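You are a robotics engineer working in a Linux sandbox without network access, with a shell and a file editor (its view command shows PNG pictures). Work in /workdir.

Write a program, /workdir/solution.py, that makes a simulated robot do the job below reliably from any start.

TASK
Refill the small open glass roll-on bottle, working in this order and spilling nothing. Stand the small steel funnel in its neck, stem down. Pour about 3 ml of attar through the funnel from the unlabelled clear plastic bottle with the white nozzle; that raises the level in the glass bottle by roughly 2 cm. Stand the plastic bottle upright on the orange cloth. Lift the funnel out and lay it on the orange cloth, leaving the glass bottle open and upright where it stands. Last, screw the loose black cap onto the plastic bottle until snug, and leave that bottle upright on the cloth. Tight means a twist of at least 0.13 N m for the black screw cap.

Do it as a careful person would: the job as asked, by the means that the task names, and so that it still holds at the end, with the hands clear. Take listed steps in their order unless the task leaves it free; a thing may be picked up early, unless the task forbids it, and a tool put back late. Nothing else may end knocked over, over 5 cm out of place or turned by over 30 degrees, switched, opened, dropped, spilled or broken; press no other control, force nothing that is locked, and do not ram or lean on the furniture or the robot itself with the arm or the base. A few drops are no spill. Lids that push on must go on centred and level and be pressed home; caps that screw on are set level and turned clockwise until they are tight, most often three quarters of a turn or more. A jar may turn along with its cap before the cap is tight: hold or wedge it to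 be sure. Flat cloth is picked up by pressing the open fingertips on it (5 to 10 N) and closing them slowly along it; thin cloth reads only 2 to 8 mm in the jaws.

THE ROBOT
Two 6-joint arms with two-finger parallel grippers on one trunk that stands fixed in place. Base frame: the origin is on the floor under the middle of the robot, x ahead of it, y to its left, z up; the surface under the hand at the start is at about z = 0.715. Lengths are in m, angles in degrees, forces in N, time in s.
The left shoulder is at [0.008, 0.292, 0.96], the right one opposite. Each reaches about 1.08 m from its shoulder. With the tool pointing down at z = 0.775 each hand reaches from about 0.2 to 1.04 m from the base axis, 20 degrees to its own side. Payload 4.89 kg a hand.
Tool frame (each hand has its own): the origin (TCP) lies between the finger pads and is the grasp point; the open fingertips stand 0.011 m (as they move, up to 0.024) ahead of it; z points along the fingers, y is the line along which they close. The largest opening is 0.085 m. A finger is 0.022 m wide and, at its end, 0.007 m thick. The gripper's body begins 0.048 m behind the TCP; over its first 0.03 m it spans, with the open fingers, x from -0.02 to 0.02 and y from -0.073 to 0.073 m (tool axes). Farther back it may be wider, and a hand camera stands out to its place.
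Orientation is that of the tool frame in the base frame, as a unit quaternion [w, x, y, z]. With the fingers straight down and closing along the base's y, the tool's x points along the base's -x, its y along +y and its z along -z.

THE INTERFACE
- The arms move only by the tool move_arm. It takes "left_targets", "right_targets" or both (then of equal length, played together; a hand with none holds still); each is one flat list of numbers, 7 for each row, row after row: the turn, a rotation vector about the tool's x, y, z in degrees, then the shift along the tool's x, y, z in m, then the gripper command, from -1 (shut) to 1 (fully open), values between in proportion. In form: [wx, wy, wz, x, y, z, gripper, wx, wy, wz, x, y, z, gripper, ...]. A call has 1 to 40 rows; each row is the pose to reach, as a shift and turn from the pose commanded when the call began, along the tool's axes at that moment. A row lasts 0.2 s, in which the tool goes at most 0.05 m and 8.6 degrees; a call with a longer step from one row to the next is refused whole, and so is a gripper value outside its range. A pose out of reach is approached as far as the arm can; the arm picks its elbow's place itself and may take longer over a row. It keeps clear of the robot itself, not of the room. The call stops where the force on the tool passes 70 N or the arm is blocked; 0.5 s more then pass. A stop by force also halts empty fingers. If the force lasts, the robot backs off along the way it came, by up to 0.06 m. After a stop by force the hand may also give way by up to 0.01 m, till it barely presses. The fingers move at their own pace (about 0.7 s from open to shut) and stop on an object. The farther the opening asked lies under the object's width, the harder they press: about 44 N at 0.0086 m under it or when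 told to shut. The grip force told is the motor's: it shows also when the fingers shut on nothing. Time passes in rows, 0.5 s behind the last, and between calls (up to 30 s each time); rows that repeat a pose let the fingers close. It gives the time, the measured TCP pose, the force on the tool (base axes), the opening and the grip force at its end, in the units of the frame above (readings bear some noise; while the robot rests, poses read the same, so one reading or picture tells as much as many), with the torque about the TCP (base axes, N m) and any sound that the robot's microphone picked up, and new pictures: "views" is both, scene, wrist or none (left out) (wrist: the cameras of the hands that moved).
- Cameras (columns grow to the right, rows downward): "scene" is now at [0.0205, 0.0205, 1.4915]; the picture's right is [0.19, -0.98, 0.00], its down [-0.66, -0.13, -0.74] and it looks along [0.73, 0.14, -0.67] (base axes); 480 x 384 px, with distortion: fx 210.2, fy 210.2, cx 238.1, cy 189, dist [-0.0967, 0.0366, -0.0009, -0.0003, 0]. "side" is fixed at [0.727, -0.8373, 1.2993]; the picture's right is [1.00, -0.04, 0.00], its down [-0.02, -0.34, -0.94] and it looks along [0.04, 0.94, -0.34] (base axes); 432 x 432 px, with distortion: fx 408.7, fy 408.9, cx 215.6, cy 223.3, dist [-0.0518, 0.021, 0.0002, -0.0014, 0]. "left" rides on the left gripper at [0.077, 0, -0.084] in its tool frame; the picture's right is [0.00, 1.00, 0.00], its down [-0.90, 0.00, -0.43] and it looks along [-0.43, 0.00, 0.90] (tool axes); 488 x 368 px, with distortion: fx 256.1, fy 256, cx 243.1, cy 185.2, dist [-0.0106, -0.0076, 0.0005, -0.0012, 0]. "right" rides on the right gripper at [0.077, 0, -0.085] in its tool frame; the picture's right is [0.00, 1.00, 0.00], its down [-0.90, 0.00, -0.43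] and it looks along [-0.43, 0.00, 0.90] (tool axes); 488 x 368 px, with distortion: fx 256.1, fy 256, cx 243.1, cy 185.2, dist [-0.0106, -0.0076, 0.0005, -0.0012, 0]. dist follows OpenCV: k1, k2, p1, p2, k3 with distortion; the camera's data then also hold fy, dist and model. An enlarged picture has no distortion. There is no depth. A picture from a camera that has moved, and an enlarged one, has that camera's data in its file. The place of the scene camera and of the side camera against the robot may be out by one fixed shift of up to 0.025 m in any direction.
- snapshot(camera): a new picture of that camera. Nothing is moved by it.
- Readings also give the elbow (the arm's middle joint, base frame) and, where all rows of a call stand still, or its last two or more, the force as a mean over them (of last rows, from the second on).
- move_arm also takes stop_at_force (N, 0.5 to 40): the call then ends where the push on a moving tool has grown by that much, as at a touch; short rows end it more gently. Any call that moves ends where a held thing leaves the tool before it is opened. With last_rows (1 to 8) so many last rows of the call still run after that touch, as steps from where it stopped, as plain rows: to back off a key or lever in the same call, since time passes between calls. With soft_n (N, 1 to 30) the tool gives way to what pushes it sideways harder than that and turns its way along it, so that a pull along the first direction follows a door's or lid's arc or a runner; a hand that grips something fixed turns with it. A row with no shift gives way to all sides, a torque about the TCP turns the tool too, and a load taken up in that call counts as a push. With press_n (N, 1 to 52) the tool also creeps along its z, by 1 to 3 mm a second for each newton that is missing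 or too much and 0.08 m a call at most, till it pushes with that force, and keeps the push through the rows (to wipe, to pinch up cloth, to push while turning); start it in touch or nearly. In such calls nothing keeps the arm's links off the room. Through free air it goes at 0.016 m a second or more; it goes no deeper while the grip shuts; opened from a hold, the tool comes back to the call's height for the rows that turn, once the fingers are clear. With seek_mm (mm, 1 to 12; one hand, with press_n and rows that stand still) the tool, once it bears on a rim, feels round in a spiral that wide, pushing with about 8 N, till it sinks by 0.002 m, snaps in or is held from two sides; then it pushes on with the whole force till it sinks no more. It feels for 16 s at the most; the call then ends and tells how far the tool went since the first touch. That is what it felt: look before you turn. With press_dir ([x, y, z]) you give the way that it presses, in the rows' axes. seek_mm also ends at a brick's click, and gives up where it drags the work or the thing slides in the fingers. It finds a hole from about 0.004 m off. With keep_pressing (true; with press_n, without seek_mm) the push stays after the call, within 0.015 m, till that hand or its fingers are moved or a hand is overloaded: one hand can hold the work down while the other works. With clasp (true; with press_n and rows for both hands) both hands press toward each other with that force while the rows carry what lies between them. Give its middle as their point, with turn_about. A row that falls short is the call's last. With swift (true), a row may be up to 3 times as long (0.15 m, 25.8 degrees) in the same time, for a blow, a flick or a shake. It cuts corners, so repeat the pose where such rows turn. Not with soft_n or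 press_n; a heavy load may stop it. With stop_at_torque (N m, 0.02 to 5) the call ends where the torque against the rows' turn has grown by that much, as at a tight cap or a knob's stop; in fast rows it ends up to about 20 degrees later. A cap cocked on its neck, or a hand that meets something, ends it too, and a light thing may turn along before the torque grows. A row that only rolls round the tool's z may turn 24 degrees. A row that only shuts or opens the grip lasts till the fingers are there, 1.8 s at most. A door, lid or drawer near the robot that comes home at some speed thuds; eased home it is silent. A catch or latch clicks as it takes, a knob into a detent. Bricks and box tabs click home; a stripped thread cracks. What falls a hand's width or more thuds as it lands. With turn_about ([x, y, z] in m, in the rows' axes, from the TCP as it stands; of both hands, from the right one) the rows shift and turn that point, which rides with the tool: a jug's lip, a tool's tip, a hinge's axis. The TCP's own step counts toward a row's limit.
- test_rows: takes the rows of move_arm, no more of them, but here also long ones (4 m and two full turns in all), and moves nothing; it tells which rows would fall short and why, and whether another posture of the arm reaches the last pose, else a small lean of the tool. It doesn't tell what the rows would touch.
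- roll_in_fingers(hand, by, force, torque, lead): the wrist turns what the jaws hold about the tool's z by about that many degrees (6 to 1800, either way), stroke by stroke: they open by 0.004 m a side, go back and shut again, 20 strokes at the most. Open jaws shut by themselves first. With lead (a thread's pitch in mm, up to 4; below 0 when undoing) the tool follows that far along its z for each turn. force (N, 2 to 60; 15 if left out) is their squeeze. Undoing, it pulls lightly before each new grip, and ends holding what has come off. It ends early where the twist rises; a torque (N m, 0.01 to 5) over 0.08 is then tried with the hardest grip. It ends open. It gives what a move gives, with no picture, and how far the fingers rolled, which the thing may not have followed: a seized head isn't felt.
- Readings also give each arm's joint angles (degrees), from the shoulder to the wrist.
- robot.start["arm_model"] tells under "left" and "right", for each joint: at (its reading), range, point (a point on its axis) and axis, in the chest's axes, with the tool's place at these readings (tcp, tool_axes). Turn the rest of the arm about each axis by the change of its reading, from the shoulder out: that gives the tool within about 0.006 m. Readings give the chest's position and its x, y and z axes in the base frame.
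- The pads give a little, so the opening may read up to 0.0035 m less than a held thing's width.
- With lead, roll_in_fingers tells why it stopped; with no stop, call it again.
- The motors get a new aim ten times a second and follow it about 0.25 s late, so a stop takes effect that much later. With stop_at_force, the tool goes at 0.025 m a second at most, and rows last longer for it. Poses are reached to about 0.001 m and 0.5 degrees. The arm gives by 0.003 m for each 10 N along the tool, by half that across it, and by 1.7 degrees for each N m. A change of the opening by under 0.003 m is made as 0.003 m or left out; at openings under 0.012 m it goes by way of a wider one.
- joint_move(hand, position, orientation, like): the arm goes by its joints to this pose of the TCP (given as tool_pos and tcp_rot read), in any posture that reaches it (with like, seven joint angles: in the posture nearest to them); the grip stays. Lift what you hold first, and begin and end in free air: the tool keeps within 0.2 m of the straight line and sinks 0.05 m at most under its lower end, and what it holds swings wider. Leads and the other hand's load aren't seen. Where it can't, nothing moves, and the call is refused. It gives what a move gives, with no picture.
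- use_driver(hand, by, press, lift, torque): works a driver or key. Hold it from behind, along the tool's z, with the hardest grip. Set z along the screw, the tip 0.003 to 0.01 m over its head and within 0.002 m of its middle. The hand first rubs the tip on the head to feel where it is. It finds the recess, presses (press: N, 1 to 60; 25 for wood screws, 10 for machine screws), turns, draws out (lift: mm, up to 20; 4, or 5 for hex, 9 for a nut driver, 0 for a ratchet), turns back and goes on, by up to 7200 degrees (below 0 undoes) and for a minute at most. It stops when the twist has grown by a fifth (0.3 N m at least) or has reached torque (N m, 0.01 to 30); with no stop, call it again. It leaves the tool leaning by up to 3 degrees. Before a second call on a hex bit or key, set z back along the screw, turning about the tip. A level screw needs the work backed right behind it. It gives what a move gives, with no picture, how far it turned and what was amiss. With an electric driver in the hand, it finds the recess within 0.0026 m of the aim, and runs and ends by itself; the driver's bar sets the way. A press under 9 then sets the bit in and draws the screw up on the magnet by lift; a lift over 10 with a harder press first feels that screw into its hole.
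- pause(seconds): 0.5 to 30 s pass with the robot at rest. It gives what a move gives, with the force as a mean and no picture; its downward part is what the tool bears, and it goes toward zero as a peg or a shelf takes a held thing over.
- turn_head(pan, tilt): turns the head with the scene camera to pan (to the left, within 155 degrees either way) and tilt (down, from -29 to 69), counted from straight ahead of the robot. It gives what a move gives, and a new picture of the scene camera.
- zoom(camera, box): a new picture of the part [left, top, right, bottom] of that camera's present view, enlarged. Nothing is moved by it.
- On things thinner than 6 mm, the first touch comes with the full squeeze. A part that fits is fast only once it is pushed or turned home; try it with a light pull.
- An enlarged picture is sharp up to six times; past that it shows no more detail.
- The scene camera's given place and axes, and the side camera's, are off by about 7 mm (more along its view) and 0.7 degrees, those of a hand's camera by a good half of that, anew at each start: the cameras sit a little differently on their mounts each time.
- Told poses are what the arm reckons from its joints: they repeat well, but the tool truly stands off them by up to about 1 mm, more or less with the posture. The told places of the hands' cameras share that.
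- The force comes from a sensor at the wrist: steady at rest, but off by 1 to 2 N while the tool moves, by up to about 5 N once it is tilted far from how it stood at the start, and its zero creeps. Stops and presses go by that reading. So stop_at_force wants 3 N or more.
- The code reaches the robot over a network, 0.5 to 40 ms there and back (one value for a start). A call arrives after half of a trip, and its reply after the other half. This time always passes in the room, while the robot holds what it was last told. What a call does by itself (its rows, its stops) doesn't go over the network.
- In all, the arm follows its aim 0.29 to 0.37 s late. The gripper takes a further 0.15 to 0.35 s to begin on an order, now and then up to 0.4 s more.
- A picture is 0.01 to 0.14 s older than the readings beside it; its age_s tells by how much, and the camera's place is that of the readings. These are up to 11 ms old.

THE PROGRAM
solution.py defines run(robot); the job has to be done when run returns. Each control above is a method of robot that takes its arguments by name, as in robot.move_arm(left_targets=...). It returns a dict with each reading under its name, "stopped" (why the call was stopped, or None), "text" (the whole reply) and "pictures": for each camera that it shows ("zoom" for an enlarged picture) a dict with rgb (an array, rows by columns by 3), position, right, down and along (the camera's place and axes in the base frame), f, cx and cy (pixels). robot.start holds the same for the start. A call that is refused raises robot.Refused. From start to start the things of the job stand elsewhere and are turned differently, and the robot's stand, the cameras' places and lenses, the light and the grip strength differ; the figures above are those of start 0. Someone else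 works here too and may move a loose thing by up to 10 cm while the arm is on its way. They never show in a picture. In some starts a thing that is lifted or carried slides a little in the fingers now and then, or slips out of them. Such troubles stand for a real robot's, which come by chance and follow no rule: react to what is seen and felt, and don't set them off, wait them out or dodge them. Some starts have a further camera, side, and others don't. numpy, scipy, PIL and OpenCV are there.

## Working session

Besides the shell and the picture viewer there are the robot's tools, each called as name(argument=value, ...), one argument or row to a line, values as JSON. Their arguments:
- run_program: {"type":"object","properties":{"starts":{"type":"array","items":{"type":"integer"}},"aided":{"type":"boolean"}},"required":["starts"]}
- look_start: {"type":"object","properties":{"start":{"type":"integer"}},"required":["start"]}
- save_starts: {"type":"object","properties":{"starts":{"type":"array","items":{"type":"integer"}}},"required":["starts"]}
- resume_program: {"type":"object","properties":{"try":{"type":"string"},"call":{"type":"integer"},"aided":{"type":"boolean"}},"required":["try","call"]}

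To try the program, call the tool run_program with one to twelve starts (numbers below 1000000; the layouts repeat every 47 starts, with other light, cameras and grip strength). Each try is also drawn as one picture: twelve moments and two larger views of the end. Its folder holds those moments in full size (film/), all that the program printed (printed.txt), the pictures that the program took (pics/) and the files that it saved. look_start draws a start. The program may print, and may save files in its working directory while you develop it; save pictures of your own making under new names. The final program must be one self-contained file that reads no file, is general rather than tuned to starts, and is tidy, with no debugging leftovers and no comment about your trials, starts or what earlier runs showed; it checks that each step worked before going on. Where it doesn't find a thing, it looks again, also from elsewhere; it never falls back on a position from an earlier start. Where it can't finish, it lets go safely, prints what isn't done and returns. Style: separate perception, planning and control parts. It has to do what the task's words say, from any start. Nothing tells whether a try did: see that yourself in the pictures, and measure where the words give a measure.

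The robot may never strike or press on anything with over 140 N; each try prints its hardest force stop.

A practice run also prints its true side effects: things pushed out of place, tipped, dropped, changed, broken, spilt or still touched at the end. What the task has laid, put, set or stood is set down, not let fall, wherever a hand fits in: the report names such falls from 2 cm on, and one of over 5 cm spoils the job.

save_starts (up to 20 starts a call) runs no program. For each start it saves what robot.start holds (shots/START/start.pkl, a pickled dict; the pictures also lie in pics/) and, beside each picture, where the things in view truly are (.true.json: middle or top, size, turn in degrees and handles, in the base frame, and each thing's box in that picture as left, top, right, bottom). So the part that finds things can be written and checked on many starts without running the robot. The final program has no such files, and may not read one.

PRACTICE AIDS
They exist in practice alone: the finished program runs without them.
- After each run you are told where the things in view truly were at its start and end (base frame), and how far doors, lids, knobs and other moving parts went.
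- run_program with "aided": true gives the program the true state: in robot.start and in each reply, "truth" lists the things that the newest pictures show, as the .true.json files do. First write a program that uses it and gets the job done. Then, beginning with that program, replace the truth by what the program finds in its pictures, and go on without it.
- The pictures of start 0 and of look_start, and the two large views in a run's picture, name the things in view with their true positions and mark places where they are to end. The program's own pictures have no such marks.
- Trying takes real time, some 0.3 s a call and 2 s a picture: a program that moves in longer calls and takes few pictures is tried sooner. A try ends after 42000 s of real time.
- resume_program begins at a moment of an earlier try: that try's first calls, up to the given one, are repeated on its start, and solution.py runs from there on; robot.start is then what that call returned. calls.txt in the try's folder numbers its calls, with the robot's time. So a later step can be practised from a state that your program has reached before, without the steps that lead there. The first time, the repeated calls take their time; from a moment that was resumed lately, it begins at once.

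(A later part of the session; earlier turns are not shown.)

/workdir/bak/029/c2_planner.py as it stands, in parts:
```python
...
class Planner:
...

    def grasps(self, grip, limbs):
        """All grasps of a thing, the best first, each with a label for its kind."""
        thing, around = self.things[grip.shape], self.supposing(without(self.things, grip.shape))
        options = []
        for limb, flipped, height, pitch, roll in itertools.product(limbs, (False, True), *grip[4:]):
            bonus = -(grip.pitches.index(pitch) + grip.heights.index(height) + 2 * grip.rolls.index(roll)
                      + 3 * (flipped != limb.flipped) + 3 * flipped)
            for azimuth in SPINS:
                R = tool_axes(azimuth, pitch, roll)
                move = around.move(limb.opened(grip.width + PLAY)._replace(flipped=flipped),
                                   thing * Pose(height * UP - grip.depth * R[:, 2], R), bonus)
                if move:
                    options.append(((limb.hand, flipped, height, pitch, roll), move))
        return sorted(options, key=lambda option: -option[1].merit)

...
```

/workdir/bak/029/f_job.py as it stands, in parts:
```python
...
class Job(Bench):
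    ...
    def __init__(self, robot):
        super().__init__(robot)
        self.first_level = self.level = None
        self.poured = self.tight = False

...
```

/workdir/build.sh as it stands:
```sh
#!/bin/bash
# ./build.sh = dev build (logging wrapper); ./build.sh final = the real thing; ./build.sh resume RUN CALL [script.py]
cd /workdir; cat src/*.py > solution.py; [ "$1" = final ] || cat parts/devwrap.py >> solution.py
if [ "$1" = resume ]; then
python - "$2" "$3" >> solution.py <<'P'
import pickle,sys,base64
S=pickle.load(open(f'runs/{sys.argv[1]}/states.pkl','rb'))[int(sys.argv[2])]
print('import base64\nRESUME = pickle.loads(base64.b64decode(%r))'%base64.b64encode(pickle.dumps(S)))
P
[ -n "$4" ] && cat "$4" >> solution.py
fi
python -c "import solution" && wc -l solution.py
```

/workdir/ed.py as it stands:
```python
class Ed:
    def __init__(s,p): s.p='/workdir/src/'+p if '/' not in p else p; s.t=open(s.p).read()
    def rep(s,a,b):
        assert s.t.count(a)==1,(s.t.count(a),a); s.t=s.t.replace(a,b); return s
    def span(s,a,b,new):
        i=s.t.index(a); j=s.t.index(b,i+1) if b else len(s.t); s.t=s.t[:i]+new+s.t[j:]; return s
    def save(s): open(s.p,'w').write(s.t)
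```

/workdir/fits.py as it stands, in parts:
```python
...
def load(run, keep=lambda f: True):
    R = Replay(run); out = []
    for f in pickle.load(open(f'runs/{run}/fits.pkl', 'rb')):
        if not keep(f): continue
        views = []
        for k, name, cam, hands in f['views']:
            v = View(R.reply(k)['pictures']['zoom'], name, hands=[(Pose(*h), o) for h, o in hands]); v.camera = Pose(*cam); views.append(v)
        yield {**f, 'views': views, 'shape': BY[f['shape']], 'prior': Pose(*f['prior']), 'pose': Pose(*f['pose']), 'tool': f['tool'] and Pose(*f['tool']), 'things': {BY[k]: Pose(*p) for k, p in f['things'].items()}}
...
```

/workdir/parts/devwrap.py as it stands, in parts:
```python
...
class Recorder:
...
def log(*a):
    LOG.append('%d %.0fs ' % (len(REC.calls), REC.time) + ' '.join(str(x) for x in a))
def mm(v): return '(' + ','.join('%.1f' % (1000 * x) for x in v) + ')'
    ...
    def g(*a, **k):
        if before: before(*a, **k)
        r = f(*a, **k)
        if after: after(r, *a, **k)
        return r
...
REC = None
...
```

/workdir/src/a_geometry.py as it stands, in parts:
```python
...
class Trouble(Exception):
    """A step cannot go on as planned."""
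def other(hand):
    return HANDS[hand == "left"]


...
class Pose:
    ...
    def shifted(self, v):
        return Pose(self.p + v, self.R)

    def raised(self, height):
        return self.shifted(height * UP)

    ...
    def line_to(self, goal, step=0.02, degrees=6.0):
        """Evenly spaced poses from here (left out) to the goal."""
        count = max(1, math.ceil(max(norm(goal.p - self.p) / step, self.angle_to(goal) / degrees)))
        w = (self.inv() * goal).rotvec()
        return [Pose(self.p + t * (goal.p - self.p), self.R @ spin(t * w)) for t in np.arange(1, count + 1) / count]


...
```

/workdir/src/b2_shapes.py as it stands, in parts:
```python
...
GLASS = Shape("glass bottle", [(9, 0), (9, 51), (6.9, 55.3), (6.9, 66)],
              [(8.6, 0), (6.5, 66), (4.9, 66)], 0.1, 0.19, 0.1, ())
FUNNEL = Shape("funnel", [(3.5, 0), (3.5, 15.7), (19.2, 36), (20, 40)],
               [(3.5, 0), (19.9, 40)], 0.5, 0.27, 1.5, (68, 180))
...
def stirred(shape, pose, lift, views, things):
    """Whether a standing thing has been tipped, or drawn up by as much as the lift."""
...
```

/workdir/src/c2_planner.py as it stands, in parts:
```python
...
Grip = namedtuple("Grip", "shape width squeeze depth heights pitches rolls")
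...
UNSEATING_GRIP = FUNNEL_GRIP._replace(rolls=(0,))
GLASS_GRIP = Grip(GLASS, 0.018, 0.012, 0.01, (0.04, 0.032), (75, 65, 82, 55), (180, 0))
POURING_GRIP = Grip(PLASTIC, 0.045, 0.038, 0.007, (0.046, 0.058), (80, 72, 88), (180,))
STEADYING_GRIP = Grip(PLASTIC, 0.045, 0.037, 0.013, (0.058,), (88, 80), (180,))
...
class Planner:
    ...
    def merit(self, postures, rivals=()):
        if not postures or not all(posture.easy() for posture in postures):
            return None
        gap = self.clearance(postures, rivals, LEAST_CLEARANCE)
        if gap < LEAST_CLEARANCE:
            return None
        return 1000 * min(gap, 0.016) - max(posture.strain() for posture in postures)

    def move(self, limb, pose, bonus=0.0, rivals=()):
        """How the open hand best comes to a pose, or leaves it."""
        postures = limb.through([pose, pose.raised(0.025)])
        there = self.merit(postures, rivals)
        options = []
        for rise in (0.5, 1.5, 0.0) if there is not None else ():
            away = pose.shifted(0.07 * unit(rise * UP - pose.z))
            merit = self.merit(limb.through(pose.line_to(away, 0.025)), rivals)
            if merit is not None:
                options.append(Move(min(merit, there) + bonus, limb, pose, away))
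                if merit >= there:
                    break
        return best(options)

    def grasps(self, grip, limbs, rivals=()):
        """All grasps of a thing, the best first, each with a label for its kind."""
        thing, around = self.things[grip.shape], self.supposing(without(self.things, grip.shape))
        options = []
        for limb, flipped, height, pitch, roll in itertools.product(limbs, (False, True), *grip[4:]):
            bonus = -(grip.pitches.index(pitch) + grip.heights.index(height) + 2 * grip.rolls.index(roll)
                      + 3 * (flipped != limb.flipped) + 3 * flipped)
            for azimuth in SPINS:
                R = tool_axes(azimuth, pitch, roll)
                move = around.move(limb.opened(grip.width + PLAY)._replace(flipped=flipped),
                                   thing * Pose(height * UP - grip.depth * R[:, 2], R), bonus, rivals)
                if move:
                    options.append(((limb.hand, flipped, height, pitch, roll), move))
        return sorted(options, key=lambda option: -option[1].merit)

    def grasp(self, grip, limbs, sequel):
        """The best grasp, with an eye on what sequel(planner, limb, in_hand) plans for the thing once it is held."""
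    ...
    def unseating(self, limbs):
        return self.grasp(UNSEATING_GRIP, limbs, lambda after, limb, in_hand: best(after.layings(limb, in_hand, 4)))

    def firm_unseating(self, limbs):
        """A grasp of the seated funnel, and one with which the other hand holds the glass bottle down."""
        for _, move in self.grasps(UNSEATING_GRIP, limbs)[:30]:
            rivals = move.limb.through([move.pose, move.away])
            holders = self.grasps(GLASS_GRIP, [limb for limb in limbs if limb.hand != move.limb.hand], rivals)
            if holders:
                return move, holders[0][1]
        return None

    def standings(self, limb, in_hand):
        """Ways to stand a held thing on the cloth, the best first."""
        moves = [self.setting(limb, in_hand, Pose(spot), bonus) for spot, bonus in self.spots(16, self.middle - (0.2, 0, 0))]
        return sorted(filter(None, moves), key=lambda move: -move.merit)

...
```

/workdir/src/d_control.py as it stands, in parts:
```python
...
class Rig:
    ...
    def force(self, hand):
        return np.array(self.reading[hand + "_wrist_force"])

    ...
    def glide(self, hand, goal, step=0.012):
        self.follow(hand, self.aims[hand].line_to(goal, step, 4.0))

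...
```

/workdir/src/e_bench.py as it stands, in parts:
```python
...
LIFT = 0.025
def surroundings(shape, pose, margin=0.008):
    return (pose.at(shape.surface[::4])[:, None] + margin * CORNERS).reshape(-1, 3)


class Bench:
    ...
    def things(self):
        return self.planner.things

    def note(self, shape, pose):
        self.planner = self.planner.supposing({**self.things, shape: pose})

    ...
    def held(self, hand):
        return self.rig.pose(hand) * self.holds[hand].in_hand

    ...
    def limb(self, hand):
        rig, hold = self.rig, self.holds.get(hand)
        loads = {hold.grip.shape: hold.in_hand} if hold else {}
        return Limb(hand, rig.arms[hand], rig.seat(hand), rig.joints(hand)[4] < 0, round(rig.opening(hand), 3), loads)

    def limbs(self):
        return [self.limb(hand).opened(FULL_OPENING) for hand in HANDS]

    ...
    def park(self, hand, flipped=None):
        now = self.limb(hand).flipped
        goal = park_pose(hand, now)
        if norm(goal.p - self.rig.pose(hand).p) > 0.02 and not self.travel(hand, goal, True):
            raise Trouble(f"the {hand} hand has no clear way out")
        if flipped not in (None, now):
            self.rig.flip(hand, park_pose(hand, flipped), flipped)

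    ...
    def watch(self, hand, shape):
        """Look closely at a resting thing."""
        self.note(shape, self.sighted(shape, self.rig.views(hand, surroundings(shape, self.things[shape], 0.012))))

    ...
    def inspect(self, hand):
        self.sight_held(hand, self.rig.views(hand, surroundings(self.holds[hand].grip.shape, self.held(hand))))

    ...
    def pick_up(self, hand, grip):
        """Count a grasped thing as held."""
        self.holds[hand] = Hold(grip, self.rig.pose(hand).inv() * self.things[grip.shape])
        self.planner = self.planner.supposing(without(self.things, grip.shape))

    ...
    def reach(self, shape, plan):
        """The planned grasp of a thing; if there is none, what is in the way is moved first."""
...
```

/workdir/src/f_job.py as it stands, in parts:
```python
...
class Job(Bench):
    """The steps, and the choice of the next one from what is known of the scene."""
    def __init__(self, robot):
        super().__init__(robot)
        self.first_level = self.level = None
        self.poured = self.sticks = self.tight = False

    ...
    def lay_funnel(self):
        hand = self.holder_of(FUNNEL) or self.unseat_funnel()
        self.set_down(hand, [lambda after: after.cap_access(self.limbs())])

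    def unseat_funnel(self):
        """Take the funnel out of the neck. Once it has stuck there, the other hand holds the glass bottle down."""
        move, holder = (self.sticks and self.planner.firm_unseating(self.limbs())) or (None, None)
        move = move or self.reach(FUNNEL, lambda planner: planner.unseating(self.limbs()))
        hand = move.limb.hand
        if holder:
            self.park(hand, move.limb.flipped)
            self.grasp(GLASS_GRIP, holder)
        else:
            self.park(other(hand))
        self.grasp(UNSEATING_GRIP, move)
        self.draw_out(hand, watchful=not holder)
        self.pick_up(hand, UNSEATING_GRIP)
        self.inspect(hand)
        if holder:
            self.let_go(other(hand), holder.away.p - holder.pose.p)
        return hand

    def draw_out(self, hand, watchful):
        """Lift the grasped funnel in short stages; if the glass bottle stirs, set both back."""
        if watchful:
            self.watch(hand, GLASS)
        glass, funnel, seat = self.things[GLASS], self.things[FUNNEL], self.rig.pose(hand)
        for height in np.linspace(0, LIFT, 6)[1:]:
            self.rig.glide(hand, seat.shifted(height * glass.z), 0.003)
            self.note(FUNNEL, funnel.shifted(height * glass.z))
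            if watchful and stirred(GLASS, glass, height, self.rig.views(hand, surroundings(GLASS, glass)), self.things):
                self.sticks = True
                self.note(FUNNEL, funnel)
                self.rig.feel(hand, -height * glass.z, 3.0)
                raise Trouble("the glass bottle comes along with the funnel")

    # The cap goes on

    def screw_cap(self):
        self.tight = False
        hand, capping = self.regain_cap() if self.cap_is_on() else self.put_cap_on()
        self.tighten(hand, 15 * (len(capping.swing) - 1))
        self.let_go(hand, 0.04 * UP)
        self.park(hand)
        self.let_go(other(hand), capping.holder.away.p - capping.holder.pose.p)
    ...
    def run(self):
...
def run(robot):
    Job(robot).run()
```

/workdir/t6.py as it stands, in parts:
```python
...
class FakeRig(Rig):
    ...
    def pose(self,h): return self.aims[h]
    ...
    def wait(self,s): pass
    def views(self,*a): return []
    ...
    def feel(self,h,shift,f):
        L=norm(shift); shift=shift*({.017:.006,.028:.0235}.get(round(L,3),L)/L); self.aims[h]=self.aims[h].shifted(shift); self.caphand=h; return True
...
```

```bash
cd /workdir && cat runs/034_start2200/log.txt | cut -c1-170
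```

```text
15 368s stock caperr(-0.6,-0.6,-0.9) t0.1/0 plaerr(-0.3,-1.3,0.1) t0.1/0 glaerr(0.1,-1.3,-0.3) t0.1/0 funerr(-0.1,-0.9,-0.7) t1.1/2 litter 42
15 368s STEP lay_funnel cpu 7
15 368s grasp funnel r az15 p44 r0 m26
18 396s  rest glass bottle r 0.42 err(-0.2,-1.0,0.2) t0.1/0
18 396s  rest funnel r 0.52 err(0.5,-0.8,-0.9) t1.3/2
19 396s  rest funnel r 0.55 err(0.4,-0.8,-0.8) t1.6/2
21 398s  rest funnel r 0.48 err(0.7,-0.5,-0.7) t1.5/2
23 400s  rest funnel r 0.43 err(1.0,-0.6,-0.7) t1.5/2
25 403s  closed 0.0392 25.5 [-1.5 -0.3  0.4]
26 403s  rest glass bottle r 0.37 err(0.1,0.0,-0.2) t0.2/1
27 405s TRUTH small steel funnel [0.846, -0.012, 0.914] -> [0.846, -0.012, 0.919] 1
29 406s TRUTH small steel funnel [0.846, -0.012, 0.919] -> [0.846, -0.012, 0.924] 1
31 408s TRUTH small steel funnel [0.846, -0.012, 0.924] -> [0.846, -0.012, 0.929] 1
33 409s TRUTH small steel funnel [0.846, -0.012, 0.929] -> [0.846, -0.012, 0.934] 1
35 410s TRUTH small steel funnel [0.846, -0.012, 0.934] -> [0.846, -0.012, 0.939] 1
37 410s  held funnel r 0.40 err(0.1,-0.3,-0.7) t1.3/1 chg (0.6,-0.4,-0.7) 0.2
37 410s put r az39 p22 r180 m34 (959.6,-130.6,872.3)
40 422s  held funnel r 0.40 err(0.0,-1.7,-1.1) t67.9/68 chg (-2.1,1.7,0.0) 0.2
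42 427s stopped stopped in row 12 (right hand): the force on the tool changed by as mu
42 427s  feel True (959.7,-128.1,874.0) [-0.4  0.4  0.2]
45 431s  rest funnel r 0.36 err(-0.7,-1.6,-0.7) t67.0/67
45 431s STEP screw_cap cpu 27
45 431s grasp cap r az29 p15 r0 m24
49 445s  rest cap r 0.54 err(-0.7,-0.7,-0.7) t0.1/0
49 445s  rest glass bottle r 0.51 err(-0.5,-1.4,0.5) t0.1/0
49 445s  rest funnel r 0.55 err(-0.5,-1.4,-0.9) t67.3/67
51 447s  rest cap r 0.55 err(-0.9,-0.6,-0.2) t0.1/0
53 449s  rest cap r 0.47 err(-0.9,-0.5,0.2) t0.1/0
55 450s  rest cap r 0.39 err(-0.7,-0.6,0.1) t0.1/0
57 454s  closed 0.0259 42.9 [-0.8 -0.1 -0.1]
59 456s  held cap r 0.41 err(-0.0,-0.2,-0.6) t0.4/0 chg (-0.3,-0.7,0.4) 0.3
60 462s grasp plastic bottle lF az-33 p88 r180 m13
63 471s  rest plastic bottle l 0.50 err(1.3,0.3,0.4) t0.1/0
63 471s  rest funnel l 0.35 err(1.4,0.4,-0.4) t67.1/67
65 473s  rest plastic bottle l 0.52 err(1.0,0.4,0.3) t0.1/0
67 474s  rest plastic bottle l 0.52 err(0.7,0.2,0.6) t0.1/0
69 476s  rest plastic bottle l 0.49 err(1.1,0.2,0.6) t0.1/0
71 478s  rest plastic bottle l 0.39 err(1.1,0.5,0.8) t0.0/0
73 482s  closed 0.0437 26.3 [ 2.7 -3.5  0.4]
75 482s  rest plastic bottle lr 0.31 err(0.6,1.0,1.4) t0.1/0
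75 482s  held cap lr 0.45 err(-0.2,1.5,0.4) t0.7/0 chg (-1.7,0.3,-0.5) 0.3
75 482s   foot (0.0,-0.1,0.0)
78 483s  rest plastic bottle lr 0.31 err(1.5,0.4,1.0) t0.3/0
78 483s  held cap lr 0.43 err(1.4,1.0,0.8) t0.3/1 chg (0.9,-1.0,0.0) 0.1
78 483s   foot (-0.0,0.1,0.0)
80 492s stopped stopped in row 34 (right hand): the force on the tool changed by as mu
80 492s  feel True (856.3,-149.7,966.7) [-0.4 -0.4  0.5]
86 503s   twist 0.02 holder 0.01 F [0. 2. 0.] z965.7 | 
109 536s   twist 0.03 holder 0.01 F [-1.  4.  0.] z964.9 | 0 2 2 0 1 2 1 1 1 0 2 2 2 3 2 1
132 568s   twist 0.00 holder 0.01 F [-0.  3. -0.] z965.2 | -3 0 0 -2 0 -1 1 0 1 0 1 0 0 1 0 0
155 600s   twist 0.04 holder 0.03 F [-0.  4.  0.] z964.1 | 0 0 5 2 3 1 3 3 3 3 3 3 2 3 2 4
194 655s   twist 0.36 holder 0.38 F [-0.  4.  1.] z963.4 | 1 3 4 4 5 5 3 4 4 2 4 11 9 13 15 17 16 18 18 18 21 23 22 22 22 26 24 23 25 24 23 35
199 668s STEP None cpu 32
214 693s stock caperr(-0.0,-1.1,-0.9) t0.7/0 plaerr(-0.1,-0.9,0.4) t0.3/0 glaerr(0.3,-1.2,-0.5) t0.2/0 funerr(0.0,-1.2,-1.1) t67.9/67 litter 13
216 705s STEP None cpu 38
```

View /workdir/runs/034_start2200/film.png

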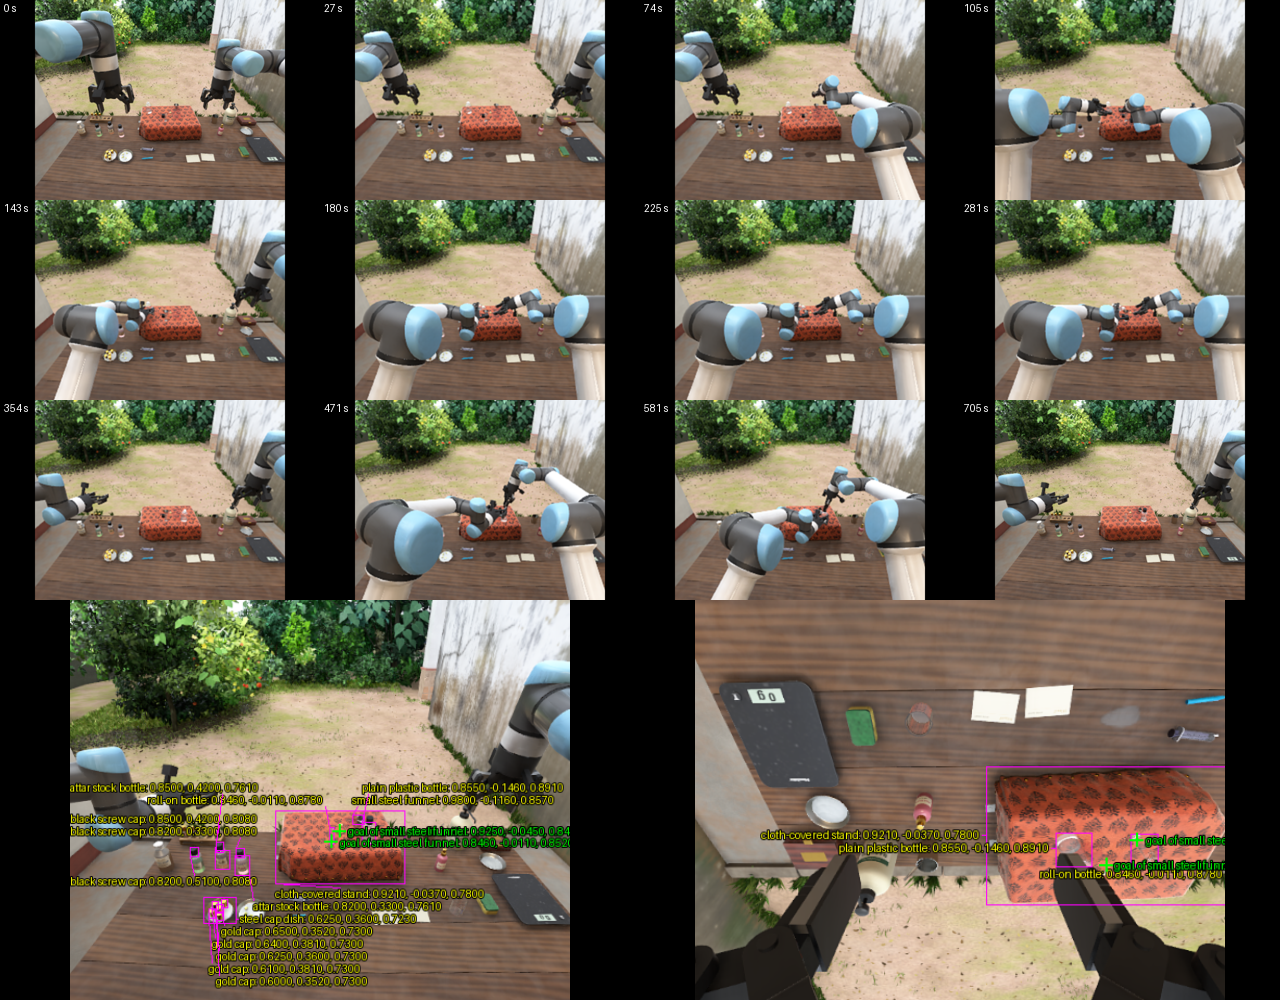

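```bash
cd /workdir && python - <<'P'
from ed import Ed
e=Ed('f_job.py')
e.span('    def unseat_funnel(','    # The cap goes on','''    def unseat_funnel(self):
        move = self.reach(FUNNEL, lambda planner: planner.unseating(self.limbs()))
        hand = move.limb.hand
        self.park(other(hand))
        self.grasp(UNSEATING_GRIP, move)
        self.draw_out(hand)
        self.pick_up(hand, UNSEATING_GRIP)
        self.inspect(hand)
        return hand

    def draw_out(self, hand):
        """Lift the grasped funnel in short stages; if the glass bottle comes along, set both back."""
        self.watch(hand, GLASS)
        glass, funnel, seat = self.things[GLASS], self.things[FUNNEL], self.rig.pose(hand)
        for height in np.linspace(0, LIFT, 6)[1:]:
            self.rig.glide(hand, seat.shifted(height * glass.z), 0.003)
            self.note(FUNNEL, funnel.shifted(height * glass.z))
            if stirred(GLASS, glass, height, self.rig.views(hand, surroundings(GLASS, glass)), self.things):
                self.note(FUNNEL, funnel)
                self.rig.feel(hand, -height * glass.z, 3.0)
                raise Trouble("the glass bottle comes along with the funnel")

''')
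e.rep("self.poured = self.sticks = self.tight = False","self.poured = self.tight = False").save()
e=Ed('c2_planner.py')
e.span('    def firm_unseating(','    def standings(','')
e.rep("GLASS_GRIP = Grip(GLASS, 0.018, 0.012, 0.01, (0.04, 0.032), (75, 65, 82, 55), (180, 0))\n","")
e.rep("def move(self, limb, pose, bonus=0.0, rivals=()):","def move(self, limb, pose, bonus=0.0):")
e.rep("there = self.merit(postures, rivals)","there = self.merit(postures)")
e.rep("pose.line_to(away, 0.025)), rivals)","pose.line_to(away, 0.025)))")
e.rep("def grasps(self, grip, limbs, rivals=()):","def grasps(self, grip, limbs):")
e.rep("R), bonus, rivals)","R), bonus)").save()
P
grep -n "rivals" src/c2_planner.py | head -30; sed -n 195,210p runs/030_start2200/calls.txt | cut -c1-150; python - <<'P'
import pickle
S=pickle.load(open('/workdir/runs/030_start2200/states.pkl','rb'))
for k in (202,203,204): print(k,S[k]['holds'].keys(),S[k]['planner'][2].keys(),S[k]['asked'])
P
cat x2.py; cat runs/032_start2200/calls.txt | tail -30 | cut -c1-120
```

```text
71:    def clearance(self, postures, rivals=(), enough=-1.0, floor=0.0):
76:            gap = min(gap, 3 * low, posture.distance(self.obstacles), *(posture.gap_to(rival) for rival in rivals))
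81:    def merit(self, postures, rivals=()):
84:        gap = self.clearance(postures, rivals, LEAST_CLEARANCE)
219:    def lookout(self, limb, points, rivals, things, elevations, apart_from=None):
235:            if self.clearance([posture], rivals, 0.02) >= 0.02:
236:                hands = [(p.pose, p.limb.opening) for p in [posture, *rivals[:2]]]
242:    def ramps(self, posture, rivals, floor):
244:        least = min(0.003, self.clearance([posture], rivals) - 0.0015)
246:        ways = [(0.0, [posture])] * bool(self.clearance([posture], rivals, floor=floor) >= TRAVEL_CLEARANCE)
253:                postures, tightest = postures + [step], min(tightest, self.clearance([step], rivals))
256:                if count % 3 == 0 and self.clearance([step], rivals, floor=floor) >= TRAVEL_CLEARANCE:
260:    def route(self, start, goal, rivals, floor=0.0):
263:        if end is None or self.clearance([end], rivals) < 0.001:
265:        pairs = itertools.product(self.ramps(start, rivals, floor), self.ramps(end, rivals, floor))
268:            if self.clearance(middle, rivals, TRAVEL_CLEARANCE, floor) >= TRAVEL_CLEARANCE:
195 365.1 s move_arm
196 365.1 s zoom
197 366.2 s zoom
198 368.2 s move_arm
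199 368.5 s zoom
200 370.1 s move_arm
201 370.3 s zoom
202 371.6 s move_arm
203 373.7 s move_arm
204 376.1 s move_arm
205 376.2 s zoom
206 385.9 s move_arm
207 388.6 s move_arm
208 388.6 s zoom
209 390.5 s move_arm
210 393.3 s move_arm
202 dict_keys([]) dict_keys(['cap', 'glass bottle', 'funnel', 'plastic bottle']) {'left': 0.066, 'right': 0.034}
203 dict_keys(['right']) dict_keys(['cap', 'glass bottle', 'plastic bottle']) {'left': 0.066, 'right': 0.034}
204 dict_keys(['right']) dict_keys(['cap', 'glass bottle', 'plastic bottle']) {'left': 0.066, 'right': 0.034}
def tr(j, tag):
    v = j.rig.views('right', np.vstack([surroundings(GLASS, j.things[GLASS], 0.01), surroundings(GLASS, j.things[GLASS].raised(0.02), 0.01)]))
    T = REC.truth; g, f = T['roll-on bottle'][1], T['small steel funnel'][1]
    log(tag, 'z%.1f' % (1000 * j.rig.pose('right').p[2]), 'glass', g['centre'], g['tilt'], g.get('turn', ''), j.rig.force('right'))
def experiment(j):
    h = 'right'; P0 = j.rig.pose(h)
    j.rig.play(h, [Pose(v[3:6], spin(np.radians(v[:3]))) for v in np.reshape(ROWS, (-1, 7))]); tr(j, 'fast')
    j.rig.wait(3); tr(j, 'waited')
    j.rig.feel(h, -0.024 * UP, 3.0); tr(j, 'felt'); P1 = j.rig.pose(h)
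    for dz in (4, 8, 12, 16, 20):
        j.rig.glide(h, P1.raised(dz / 1000), 0.001); tr(j, 'up %d' % dz)
ROWS = [-0.0003566357467052541, -0.0038277579023970835, -0.0014997360949139931, -0.0023767936630116893, -5.1555489483656736e-06, -0.003447780167807002, -0.19999999999999996, -0.0007132714934092643, -0.007655515804787284, -0.0029994721898272034, -0.004753587326023823, -1.0311097896786858e-05, -0.006895560335613893, -0.19999999999999996, -0.00106990724011315, -0.011483273707189316, -0.004499208284742343, -0.007130380989035734, -1.5466646845180287e-05, -0.010343340503420784, -0.19999999999999996, -0.0014265429868196783, -0.015311031609579341, -0.005998944379657309, -0.009507174652047645, -2.062219579354596e-05, -0.01379112067122773, -0.19999999999999996, -0.0017831787335232533, -0.019138789511974508, -0.007498680474570371, -0.011883968315059334, -2.5777744741911635e-05, -0.017238900839034732, -0.19999999999999996, -0.002139814480228119, -0.02296654741436844, -0.008998416569483619, -0.014260761978071468, -3.093329369033282e-05, -0.020686681006841623, -0.19999999999999996, -0.002139814480228119, -0.02296654741436844, -0.008998416569483619, -0.014260761978071468, -3.093329369033282e-05, -0.020686681006841623, -0.19999999999999996]
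196 365.1 s zoom
197 366.2 s zoom
198 368.2 s move_arm
199 368.5 s zoom
200 370.1 s move_arm
201 370.3 s zoom
202 371.6 s move_arm
203 373.7 s move_arm
204 374.7 s move_arm
205 374.8 s zoom
206 375.9 s move_arm
207 375.9 s zoom
208 377.2 s move_arm
209 377.2 s zoom
210 378.7 s move_arm
211 378.7 s zoom
212 380.4 s move_arm
213 380.4 s zoom
214 382.1 s move_arm
215 382.1 s zoom
216 383.8 s move_arm
217 383.8 s zoom
218 385.3 s move_arm
219 385.3 s zoom
220 386.8 s move_arm
221 386.8 s zoom
222 388.3 s move_arm
223 388.3 s zoom
224 390.2 s move_arm
225 390.2 s zoom
```

```bash
cd /workdir && cat > x3.py <<'P'
class Done(Exception): pass
def experiment(j):
    h = 'right'; j.note(FUNNEL, j.held(h)); del j.holds[h]
    def stop(): raise Done()
    j.screw_cap = stop
    try:
        try:
            j.draw_out(h); j.pick_up(h, UNSEATING_GRIP); j.inspect(h); j.lay_funnel(); return
        except Trouble: pass
        Job.run(j)
    except Done: pass
P
./build.sh resume 030_start2200 203 x3.py
```

```text
2060 solution.py
```

resume_program(
  try="030_start2200",
  call=203,
  aided=true,
)

```text
start 2200: the program ran to its end; ended at 862 s after 233 calls; force stops 0; side effects: vial tipped; vial was pushed out of place; something was spilt; picture: runs/035_start2200/film.png
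truly, at the start (base frame, m): small steel funnel middle [1.01, -0.101, 0.865], turned -95.0 degrees; roll-on bottle middle [0.846, -0.011, 0.878], turned 157.0 degrees; cloth-covered stand middle [0.921, -0.037, 0.78], turned -90.0 degrees; plain plastic bottle middle [0.954, 0.124, 0.89], turned -69.0 degrees; orange cloth top [0.925, -0.045, 0.845], turned -90.0 degrees; tester card middle [0.62, -0.19, 0.715], turned -86.0 degrees; tester card middle [0.63, -0.29, 0.715], turned -95.0 degrees; small glass beaker middle [0.64, -0.43, 0.744], turned -90.0 degrees
truly, at the end (base frame, m): small steel funnel middle [0.943, -0.022, 0.857], turned 51.0 degrees; roll-on bottle middle [0.879, -0.031, 0.854], turned -72.0 degrees; cloth-covered stand middle [0.921, -0.037, 0.78], turned -90.0 degrees; plain plastic bottle middle [0.855, -0.146, 0.891], turned -84.0 degrees; orange cloth top [0.925, -0.045, 0.845], turned -90.0 degrees; white nozzle middle [0.855, -0.146, 0.937], turned -84.0 degrees; gold cap middle [0.6, 0.352, 0.73], turned -90.0 degrees
truly, parts that move: syringe plunger slides from 0 (shut) to 58 (open) mm: -0 at the start, -0 to -0 on the way, -0 at the end
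Trouble: not found: glass bottle.
Trouble: not found: glass bottle.
Trouble: not found: glass bottle.
Trouble: not found: glass bottle.
Trouble: not found: glass bottle.
Trouble: not found: glass bottle.
Trouble: not found: glass bottle.
Trouble: not found: glass bottle.
Not done, or not seen to be done: leaving the glass bottle upright; screwing the cap on
233 | calls | 162 | pics | 862s | cpu 166
```

```bash
cd /workdir && cat runs/035_start2200/log.txt | cut -c1-150
```

```text
1 374s  rest glass bottle r 0.42 err(0.4,-0.2,-0.8) t0.1/1
2 375s TRUTH small steel funnel [0.846, -0.012, 0.914] -> [0.846, -0.012, 0.919] 1
2 375s TRUTH roll-on bottle [0.846, -0.012, 0.878] -> [0.842, -0.015, 0.879] 9
3 375s STIRRED
4 377s stopped stopped in row 7 (right hand): the force on the tool changed by as muc
4 377s  feel True (841.2,-13.4,943.3) [-0.8 -0.1  0.7]
4 377s TROUBLE the glass bottle comes along with the funnel
6 381s TRUTH small steel funnel [0.846, -0.012, 0.916] -> [0.943, -0.022, 0.857] 66
6 381s TRUTH roll-on bottle [0.842, -0.015, 0.879] -> [0.88, -0.031, 0.854] 90
6 381s TRUTH black screw cap [0.893, 0.006, 0.858] -> [0.904, 0.02, 0.858] 0
21 404s  rest glass bottle rrr 0.01 err(-36.3,10.4,23.5) t0.1/90
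21 404s  rest funnel rrr 0.08 err(-89.8,3.6,55.6) t1.0/67
21 404s  find glass bottle (0,) 0.16 err(51.8,15.2,23.4) t0.0/90
21 404s  find funnel (0,) 0.18 err(-111.6,107.1,7.7) t0.5/67
21 404s  find glass bottle () 0.00 None
21 404s  find funnel (68, 180) 0.58 err(-0.3,-1.7,-0.1) t67.6/67
21 404s stock caperr(-0.5,-0.7,-0.6) t0.2/0 plaerr(-0.3,-1.2,0.3) t0.2/0 funerr(-0.3,-1.7,-0.1) t67.4/67 litter 86
36 454s  find glass bottle (0,) 0.14 err(58.4,20.1,23.2) t0.0/90
36 454s  find glass bottle () 0.00 None
36 454s stock caperr(-0.3,-0.3,-0.9) t0.3/0 plaerr(-0.1,-1.2,0.2) t0.3/0 funerr(0.5,-1.2,-0.8) t67.1/67 litter 49
36 454s TROUBLE not found: glass bottle
50 485s  find glass bottle (0,) 0.17 err(59.7,16.4,23.5) t0.0/90
50 485s  find glass bottle () 0.00 None
50 485s stock caperr(-0.5,-0.2,-0.4) t0.3/0 plaerr(-0.3,-0.9,0.5) t0.6/0 funerr(1.0,-1.2,-1.0) t68.1/67 litter 64
64 510s  find glass bottle (0,) 0.13 err(58.7,17.1,23.3) t0.0/90
64 510s  find glass bottle () 0.00 None
64 510s stock caperr(-0.1,-0.4,-0.9) t0.3/0 plaerr(0.1,-1.4,0.1) t0.6/0 funerr(1.1,-1.2,-1.0) t68.0/67 litter 48
64 510s TROUBLE not found: glass bottle
78 540s  find glass bottle (0,) 0.16 err(49.4,1.5,23.3) t0.0/90
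78 540s  find glass bottle () 0.00 None
78 540s stock caperr(-0.7,-0.4,-0.8) t0.4/0 plaerr(-0.2,-1.4,0.2) t0.6/0 funerr(-0.2,-1.0,-0.6) t67.1/67 litter 80
92 565s  find glass bottle (0,) 0.11 err(64.3,20.0,24.1) t0.0/90
92 565s  find glass bottle () 0.00 None
92 565s stock caperr(-0.5,-0.5,-1.0) t0.4/0 plaerr(-0.2,-1.4,0.1) t0.3/0 funerr(0.2,-1.2,-0.9) t66.5/67 litter 47
92 565s TROUBLE not found: glass bottle
106 596s  find glass bottle (0,) 0.16 err(64.8,15.7,23.7) t0.0/90
106 596s  find glass bottle () 0.00 None
106 596s stock caperr(-1.1,-0.4,0.0) t0.5/0 plaerr(-0.3,-1.1,0.8) t0.6/0 funerr(-0.0,-1.2,-0.3) t66.7/67 litter 66
120 621s  find glass bottle (0,) 0.14 err(58.4,19.4,23.1) t0.0/90
120 621s  find glass bottle () 0.00 None
120 621s stock caperr(-0.6,-0.6,-0.6) t0.5/0 plaerr(-0.2,-1.4,0.3) t0.5/0 funerr(0.5,-1.5,-0.6) t66.1/67 litter 46
120 621s TROUBLE not found: glass bottle
134 652s  find glass bottle (0,) 0.17 err(60.0,16.5,23.2) t0.0/90
134 652s  find glass bottle () 0.00 None
134 652s stock caperr(-0.5,-0.1,-0.5) t0.6/0 plaerr(-0.1,-0.9,0.2) t0.7/0 funerr(0.7,-1.0,-0.9) t67.6/67 litter 62
148 678s  find glass bottle (0,) 0.13 err(58.4,17.6,23.3) t0.0/90
148 678s  find glass bottle () 0.00 None
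148 678s stock caperr(-0.1,-0.3,-1.0) t0.6/0 plaerr(0.0,-1.3,-0.0) t0.6/0 funerr(0.9,-1.1,-1.2) t67.7/67 litter 51
148 678s TROUBLE not found: glass bottle
162 708s  find glass bottle (0,) 0.17 err(49.5,1.7,23.4) t0.0/90
162 708s  find glass bottle () 0.00 None
162 708s stock caperr(-0.7,-0.4,-0.5) t0.6/0 plaerr(-0.0,-1.6,0.3) t0.6/0 funerr(-0.1,-1.0,-0.4) t67.1/67 litter 79
176 733s  find glass bottle (0,) 0.10 err(64.3,19.5,24.0) t0.0/90
176 733s  find glass bottle () 0.00 None
176 733s stock caperr(-0.5,-0.5,-0.8) t0.6/0 plaerr(-0.2,-1.4,0.3) t0.4/0 funerr(0.2,-1.3,-0.7) t66.5/67 litter 47
176 733s TROUBLE not found: glass bottle
190 765s  find glass bottle (0,) 0.16 err(51.5,3.0,24.0) t0.0/90
190 765s  find glass bottle () 0.00 None
190 765s stock caperr(-0.8,-0.3,-0.2) t0.6/0 plaerr(-0.3,-1.1,0.6) t0.6/0 funerr(-0.1,-0.9,-0.3) t66.7/67 litter 68
204 790s  find glass bottle (0,) 0.14 err(58.6,19.7,23.1) t0.0/90
204 790s  find glass bottle () 0.00 None
204 790s stock caperr(-0.4,-0.4,-0.6) t0.6/0 plaerr(-0.1,-1.3,0.4) t0.5/0 funerr(0.5,-1.3,-0.6) t66.7/67 litter 46
204 790s TROUBLE not found: glass bottle
218 821s  find glass bottle (0,) 0.17 err(60.0,16.3,23.2) t0.0/90
218 821s  find glass bottle () 0.00 None
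218 821s stock caperr(-0.3,-0.2,-0.7) t0.7/0 plaerr(-0.1,-1.0,0.2) t0.7/0 funerr(1.0,-1.1,-1.2) t68.1/67 litter 63
232 846s  find glass bottle (0,) 0.13 err(58.5,17.3,23.2) t0.0/90
232 846s  find glass bottle () 0.00 None
232 846s stock caperr(-0.1,-0.3,-1.0) t0.7/0 plaerr(-0.0,-1.3,0.1) t0.6/0 funerr(0.9,-1.1,-1.1) t68.1/67 litter 50
232 846s TROUBLE not found: glass bottle
```

```bash
cd /workdir && cat > x4.py <<'P'
def tr(j, tag):
    v = j.rig.views('right', surroundings(GLASS, j.things[GLASS], 0.008))
    T = REC.truth; g, f = T['roll-on bottle'][1], T['small steel funnel'][1]
    log(tag, 'tool', mm(j.rig.pose('right').p - P0[0].p), 'glass', g['centre'], g['tilt'], 'fun', f['centre'], f['tilt'], j.rig.force('right'))
    return g['tilt']
P0 = [None]
def experiment(j):
    h = 'right'; P0[0] = S = j.rig.pose(h); tr(j, 'start')
    for dx, dy in ((0, 0), (0, 0), (0.001, 0), (0, 0.001), (-0.001, 0), (0, -0.001), (0, 0)):
        Q = S.shifted(np.array([dx, dy, 0]))
        for dz in (0.0015, 0.003):
            j.rig.glide(h, Q.raised(dz), 0.0005); tr(j, 'up %.1f %.1f %.1f' % (1000 * dx, 1000 * dy, 1000 * dz))
        j.rig.glide(h, S, 0.0005)
        if tr(j, 'back') > 2:
            j.rig.wait(2); tr(j, 'waited')
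            j.rig.glide(h, S.raised(-0.0015), 0.0005); tr(j, 'pressed')
            j.rig.glide(h, S, 0.0005); tr(j, 'back')
P
./build.sh resume 030_start2200 203 x4.py
```

```text
2066 solution.py
```

resume_program(
  try="030_start2200",
  call=203,
  aided=true,
)

```text
start 2200: the program ran to its end; ended at 417 s after 49 calls; force stops 0; side effects: funnel is still touched; picture: runs/036_start2200/film.png
truly, at the start (base frame, m): small steel funnel middle [1.01, -0.101, 0.865], turned -95.0 degrees; roll-on bottle middle [0.846, -0.011, 0.878], turned 157.0 degrees; cloth-covered stand middle [0.921, -0.037, 0.78], turned -90.0 degrees; plain plastic bottle middle [0.954, 0.124, 0.89], turned -69.0 degrees; orange cloth top [0.925, -0.045, 0.845], turned -90.0 degrees; tester card middle [0.62, -0.19, 0.715], turned -86.0 degrees; tester card middle [0.63, -0.29, 0.715], turned -95.0 degrees; small glass beaker middle [0.64, -0.43, 0.744], turned -90.0 degrees
truly, at the end (base frame, m): small steel funnel middle [0.847, -0.012, 0.919], turned -93.0 degrees; roll-on bottle middle [0.848, -0.012, 0.878], turned 160.0 degrees; cloth-covered stand middle [0.921, -0.037, 0.78], turned -90.0 degrees; plain plastic bottle middle [0.855, -0.146, 0.891], turned -84.0 degrees; orange cloth top [0.925, -0.045, 0.845], turned -90.0 degrees; black screw cap middle [0.893, 0.006, 0.858], turned -90.0 degrees; white nozzle middle [0.855, -0.146, 0.937], turned -84.0 degrees; roller plug middle [0.945, -0.051, 0.851], turned 136.0 degrees; syringe plunger middle [0.684, 0.103, 0.724], slid to -0.0 (shut 0.0, open 0.058); syringe middle [0.686, 0.122, 0.724], turned -96.0 degrees; felt pen middle [0.614, 0.111, 0.719], turned 8.0 degrees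; black screw cap middle [0.82, 0.33, 0.808], turned -87.0 degrees; tester card middle [0.62, -0.19, 0.715], turned -86.0 degrees; black screw cap middle [0.85, 0.42, 0.808], turned -88.0 degrees; black screw cap middle [0.82, 0.51, 0.808], turned -90.0 degrees; attar stock bottle middle [0.82, 0.33, 0.761], turned -87.0 degrees
truly, parts that move: syringe plunger slides from 0 (shut) to 58 (open) mm: -0 at the start, -0 to -0 on the way, -0 at the end
49 | calls | 25 | pics | 417s | cpu 1
```

```bash
cd /workdir && grep -v TRUTH runs/036_start2200/log.txt | cut -c1-150
```

```text
1 374s start tool (0.0,0.0,0.0) glass [0.846, -0.012, 0.878] 1 fun [0.846, -0.012, 0.914] 1 [-0.6  0.2  0.2]
3 375s up 0.0 0.0 1.5 tool (0.1,0.0,1.6) glass [0.845, -0.011, 0.878] 1 fun [0.846, -0.012, 0.915] 1 [-0.9  0.   0.2]
5 377s up 0.0 0.0 3.0 tool (0.3,0.1,3.1) glass [0.845, -0.011, 0.878] 1 fun [0.846, -0.012, 0.917] 1 [-1.1 -0.3 -0.3]
7 379s back tool (0.1,0.0,0.2) glass [0.845, -0.012, 0.878] 1 fun [0.846, -0.012, 0.914] 1 [-0.7  0.4 -0.2]
9 380s up 0.0 0.0 1.5 tool (0.3,-0.1,1.2) glass [0.845, -0.012, 0.878] 1 fun [0.846, -0.012, 0.915] 1 [-0.5 -0.1 -0.2]
11 382s up 0.0 0.0 3.0 tool (0.1,0.2,3.0) glass [0.845, -0.012, 0.878] 1 fun [0.846, -0.012, 0.917] 1 [-0.6 -0.2 -0.5]
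13 384s back tool (0.1,0.0,0.3) glass [0.845, -0.012, 0.878] 1 fun [0.846, -0.012, 0.914] 1 [-0.6 -0.1  0. ]
15 386s up 1.0 0.0 1.5 tool (1.1,0.0,1.4) glass [0.845, -0.012, 0.878] 2 fun [0.847, -0.012, 0.916] 1 [-0.7  0.3  0.2]
17 388s up 1.0 0.0 3.0 tool (1.2,0.0,2.5) glass [0.845, -0.012, 0.878] 2 fun [0.847, -0.012, 0.917] 1 [-1.   0.1 -0.6]
19 390s back tool (0.2,0.0,0.5) glass [0.845, -0.012, 0.878] 1 fun [0.846, -0.012, 0.914] 1 [-0.6 -0.4 -0.2]
21 392s up 0.0 1.0 1.5 tool (0.2,1.1,1.6) glass [0.845, -0.012, 0.878] 1 fun [0.846, -0.011, 0.916] 1 [-0.6 -0.1 -0.3]
23 393s up 0.0 1.0 3.0 tool (0.2,1.1,2.5) glass [0.845, -0.012, 0.878] 1 fun [0.846, -0.011, 0.917] 1 [-0.7  0.  -0.3]
25 396s back tool (0.3,-0.1,0.0) glass [0.846, -0.012, 0.879] 1 fun [0.846, -0.012, 0.915] 3 [-0.3  0.4  1.2]
27 397s up -1.0 0.0 1.5 tool (-0.4,-0.2,1.1) glass [0.848, -0.012, 0.879] 4 fun [0.846, -0.012, 0.919] 1 [-0.6  0.4 -0.5]
29 399s up -1.0 0.0 3.0 tool (-1.5,-0.1,3.2) glass [0.847, -0.012, 0.879] 5 fun [0.845, -0.012, 0.921] 1 [-0.2  0.2 -0.4]
31 401s back tool (-0.7,-0.3,1.4) glass [0.848, -0.012, 0.879] 4 fun [0.845, -0.012, 0.919] 1 [-0.3  0.1  2.5]
33 404s waited tool (-0.7,-0.3,1.4) glass [0.848, -0.012, 0.879] 4 fun [0.845, -0.012, 0.919] 1 [-0.3  0.2  2.1]
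35 406s pressed tool (-0.2,0.7,1.4) glass [0.848, -0.011, 0.879] 3 fun [0.846, -0.011, 0.919] 1 [-0.7 -0.4  6.9]
37 407s back tool (0.7,-0.1,1.5) glass [0.849, -0.012, 0.878] 2 fun [0.847, -0.012, 0.919] 1 [-0.5  0.3  7.3]
39 409s up 0.0 -1.0 1.5 tool (-0.3,-1.3,1.5) glass [0.848, -0.012, 0.879] 4 fun [0.846, -0.013, 0.919] 1 [-0.4  0.8  7.4]
41 411s up 0.0 -1.0 3.0 tool (-0.4,-1.3,1.5) glass [0.848, -0.013, 0.879] 4 fun [0.846, -0.013, 0.919] 1 [-0.3  0.5  5.9]
43 412s back tool (0.6,-0.4,1.5) glass [0.848, -0.012, 0.878] 2 fun [0.847, -0.012, 0.919] 1 [-0.1  0.1  6.7]
45 414s up 0.0 0.0 1.5 tool (-0.4,-0.4,1.3) glass [0.848, -0.012, 0.878] 3 fun [0.846, -0.012, 0.919] 1 [-0.2  0.   7.1]
47 416s up 0.0 0.0 3.0 tool (-0.5,0.5,1.4) glass [0.848, -0.011, 0.878] 3 fun [0.846, -0.011, 0.919] 1 [-0.1 -0.3  5.5]
49 417s back tool (0.5,-0.5,1.4) glass [0.848, -0.012, 0.878] 2 fun [0.847, -0.012, 0.919] 1 [0.  0.1 8.6]
```

```bash
cd /workdir && ls runs/036_start2200/pics | head -60 | tr '\n' ' '; python - <<'P'
import glob,cv2,numpy as np
fs=sorted(glob.glob('/workdir/runs/036_start2200/pics/*zoom*.png'))
print(len(fs))
sel=[fs[k] for k in (0,2,11,12,13,14,17,18)]
ims=[cv2.imread(f) for f in sel]
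print(ims[0].shape)
ims=[cv2.resize(i[:, i.shape[1]//4: i.shape[1]*3//4],None,fx=1.5,fy=1.5,interpolation=cv2.INTER_CUBIC) for i in ims]
cv2.imwrite('/workdir/v/m.png',np.vstack([np.hstack(ims[:4]),np.hstack(ims[4:])]))
P
```

```text
238_zoom.json 238_zoom.png 240_zoom.json 240_zoom.png 242_zoom.json 242_zoom.png 244_zoom.json 244_zoom.png 246_zoom.json 246_zoom.png 248_zoom.json 248_zoom.png 250_zoom.json 250_zoom.png 252_zoom.json 252_zoom.png 254_zoom.json 254_zoom.png 256_zoom.json 256_zoom.png 259_zoom.json 259_zoom.png 261_zoom.json 261_zoom.png 263_zoom.json 263_zoom.png 265_zoom.json 265_zoom.png 267_zoom.json 267_zoom.png 269_zoom.json 269_zoom.png 271_zoom.json 271_zoom.png 273_zoom.json 273_zoom.png 275_zoom.json 275_zoom.png 277_zoom.json 277_zoom.png 279_zoom.json 279_zoom.png 281_zoom.json 281_zoom.png 284_zoom.json 284_zoom.png 286_zoom.json 286_zoom.png 288_zoom.json 288_zoom.png 25
(372, 488, 3)
```

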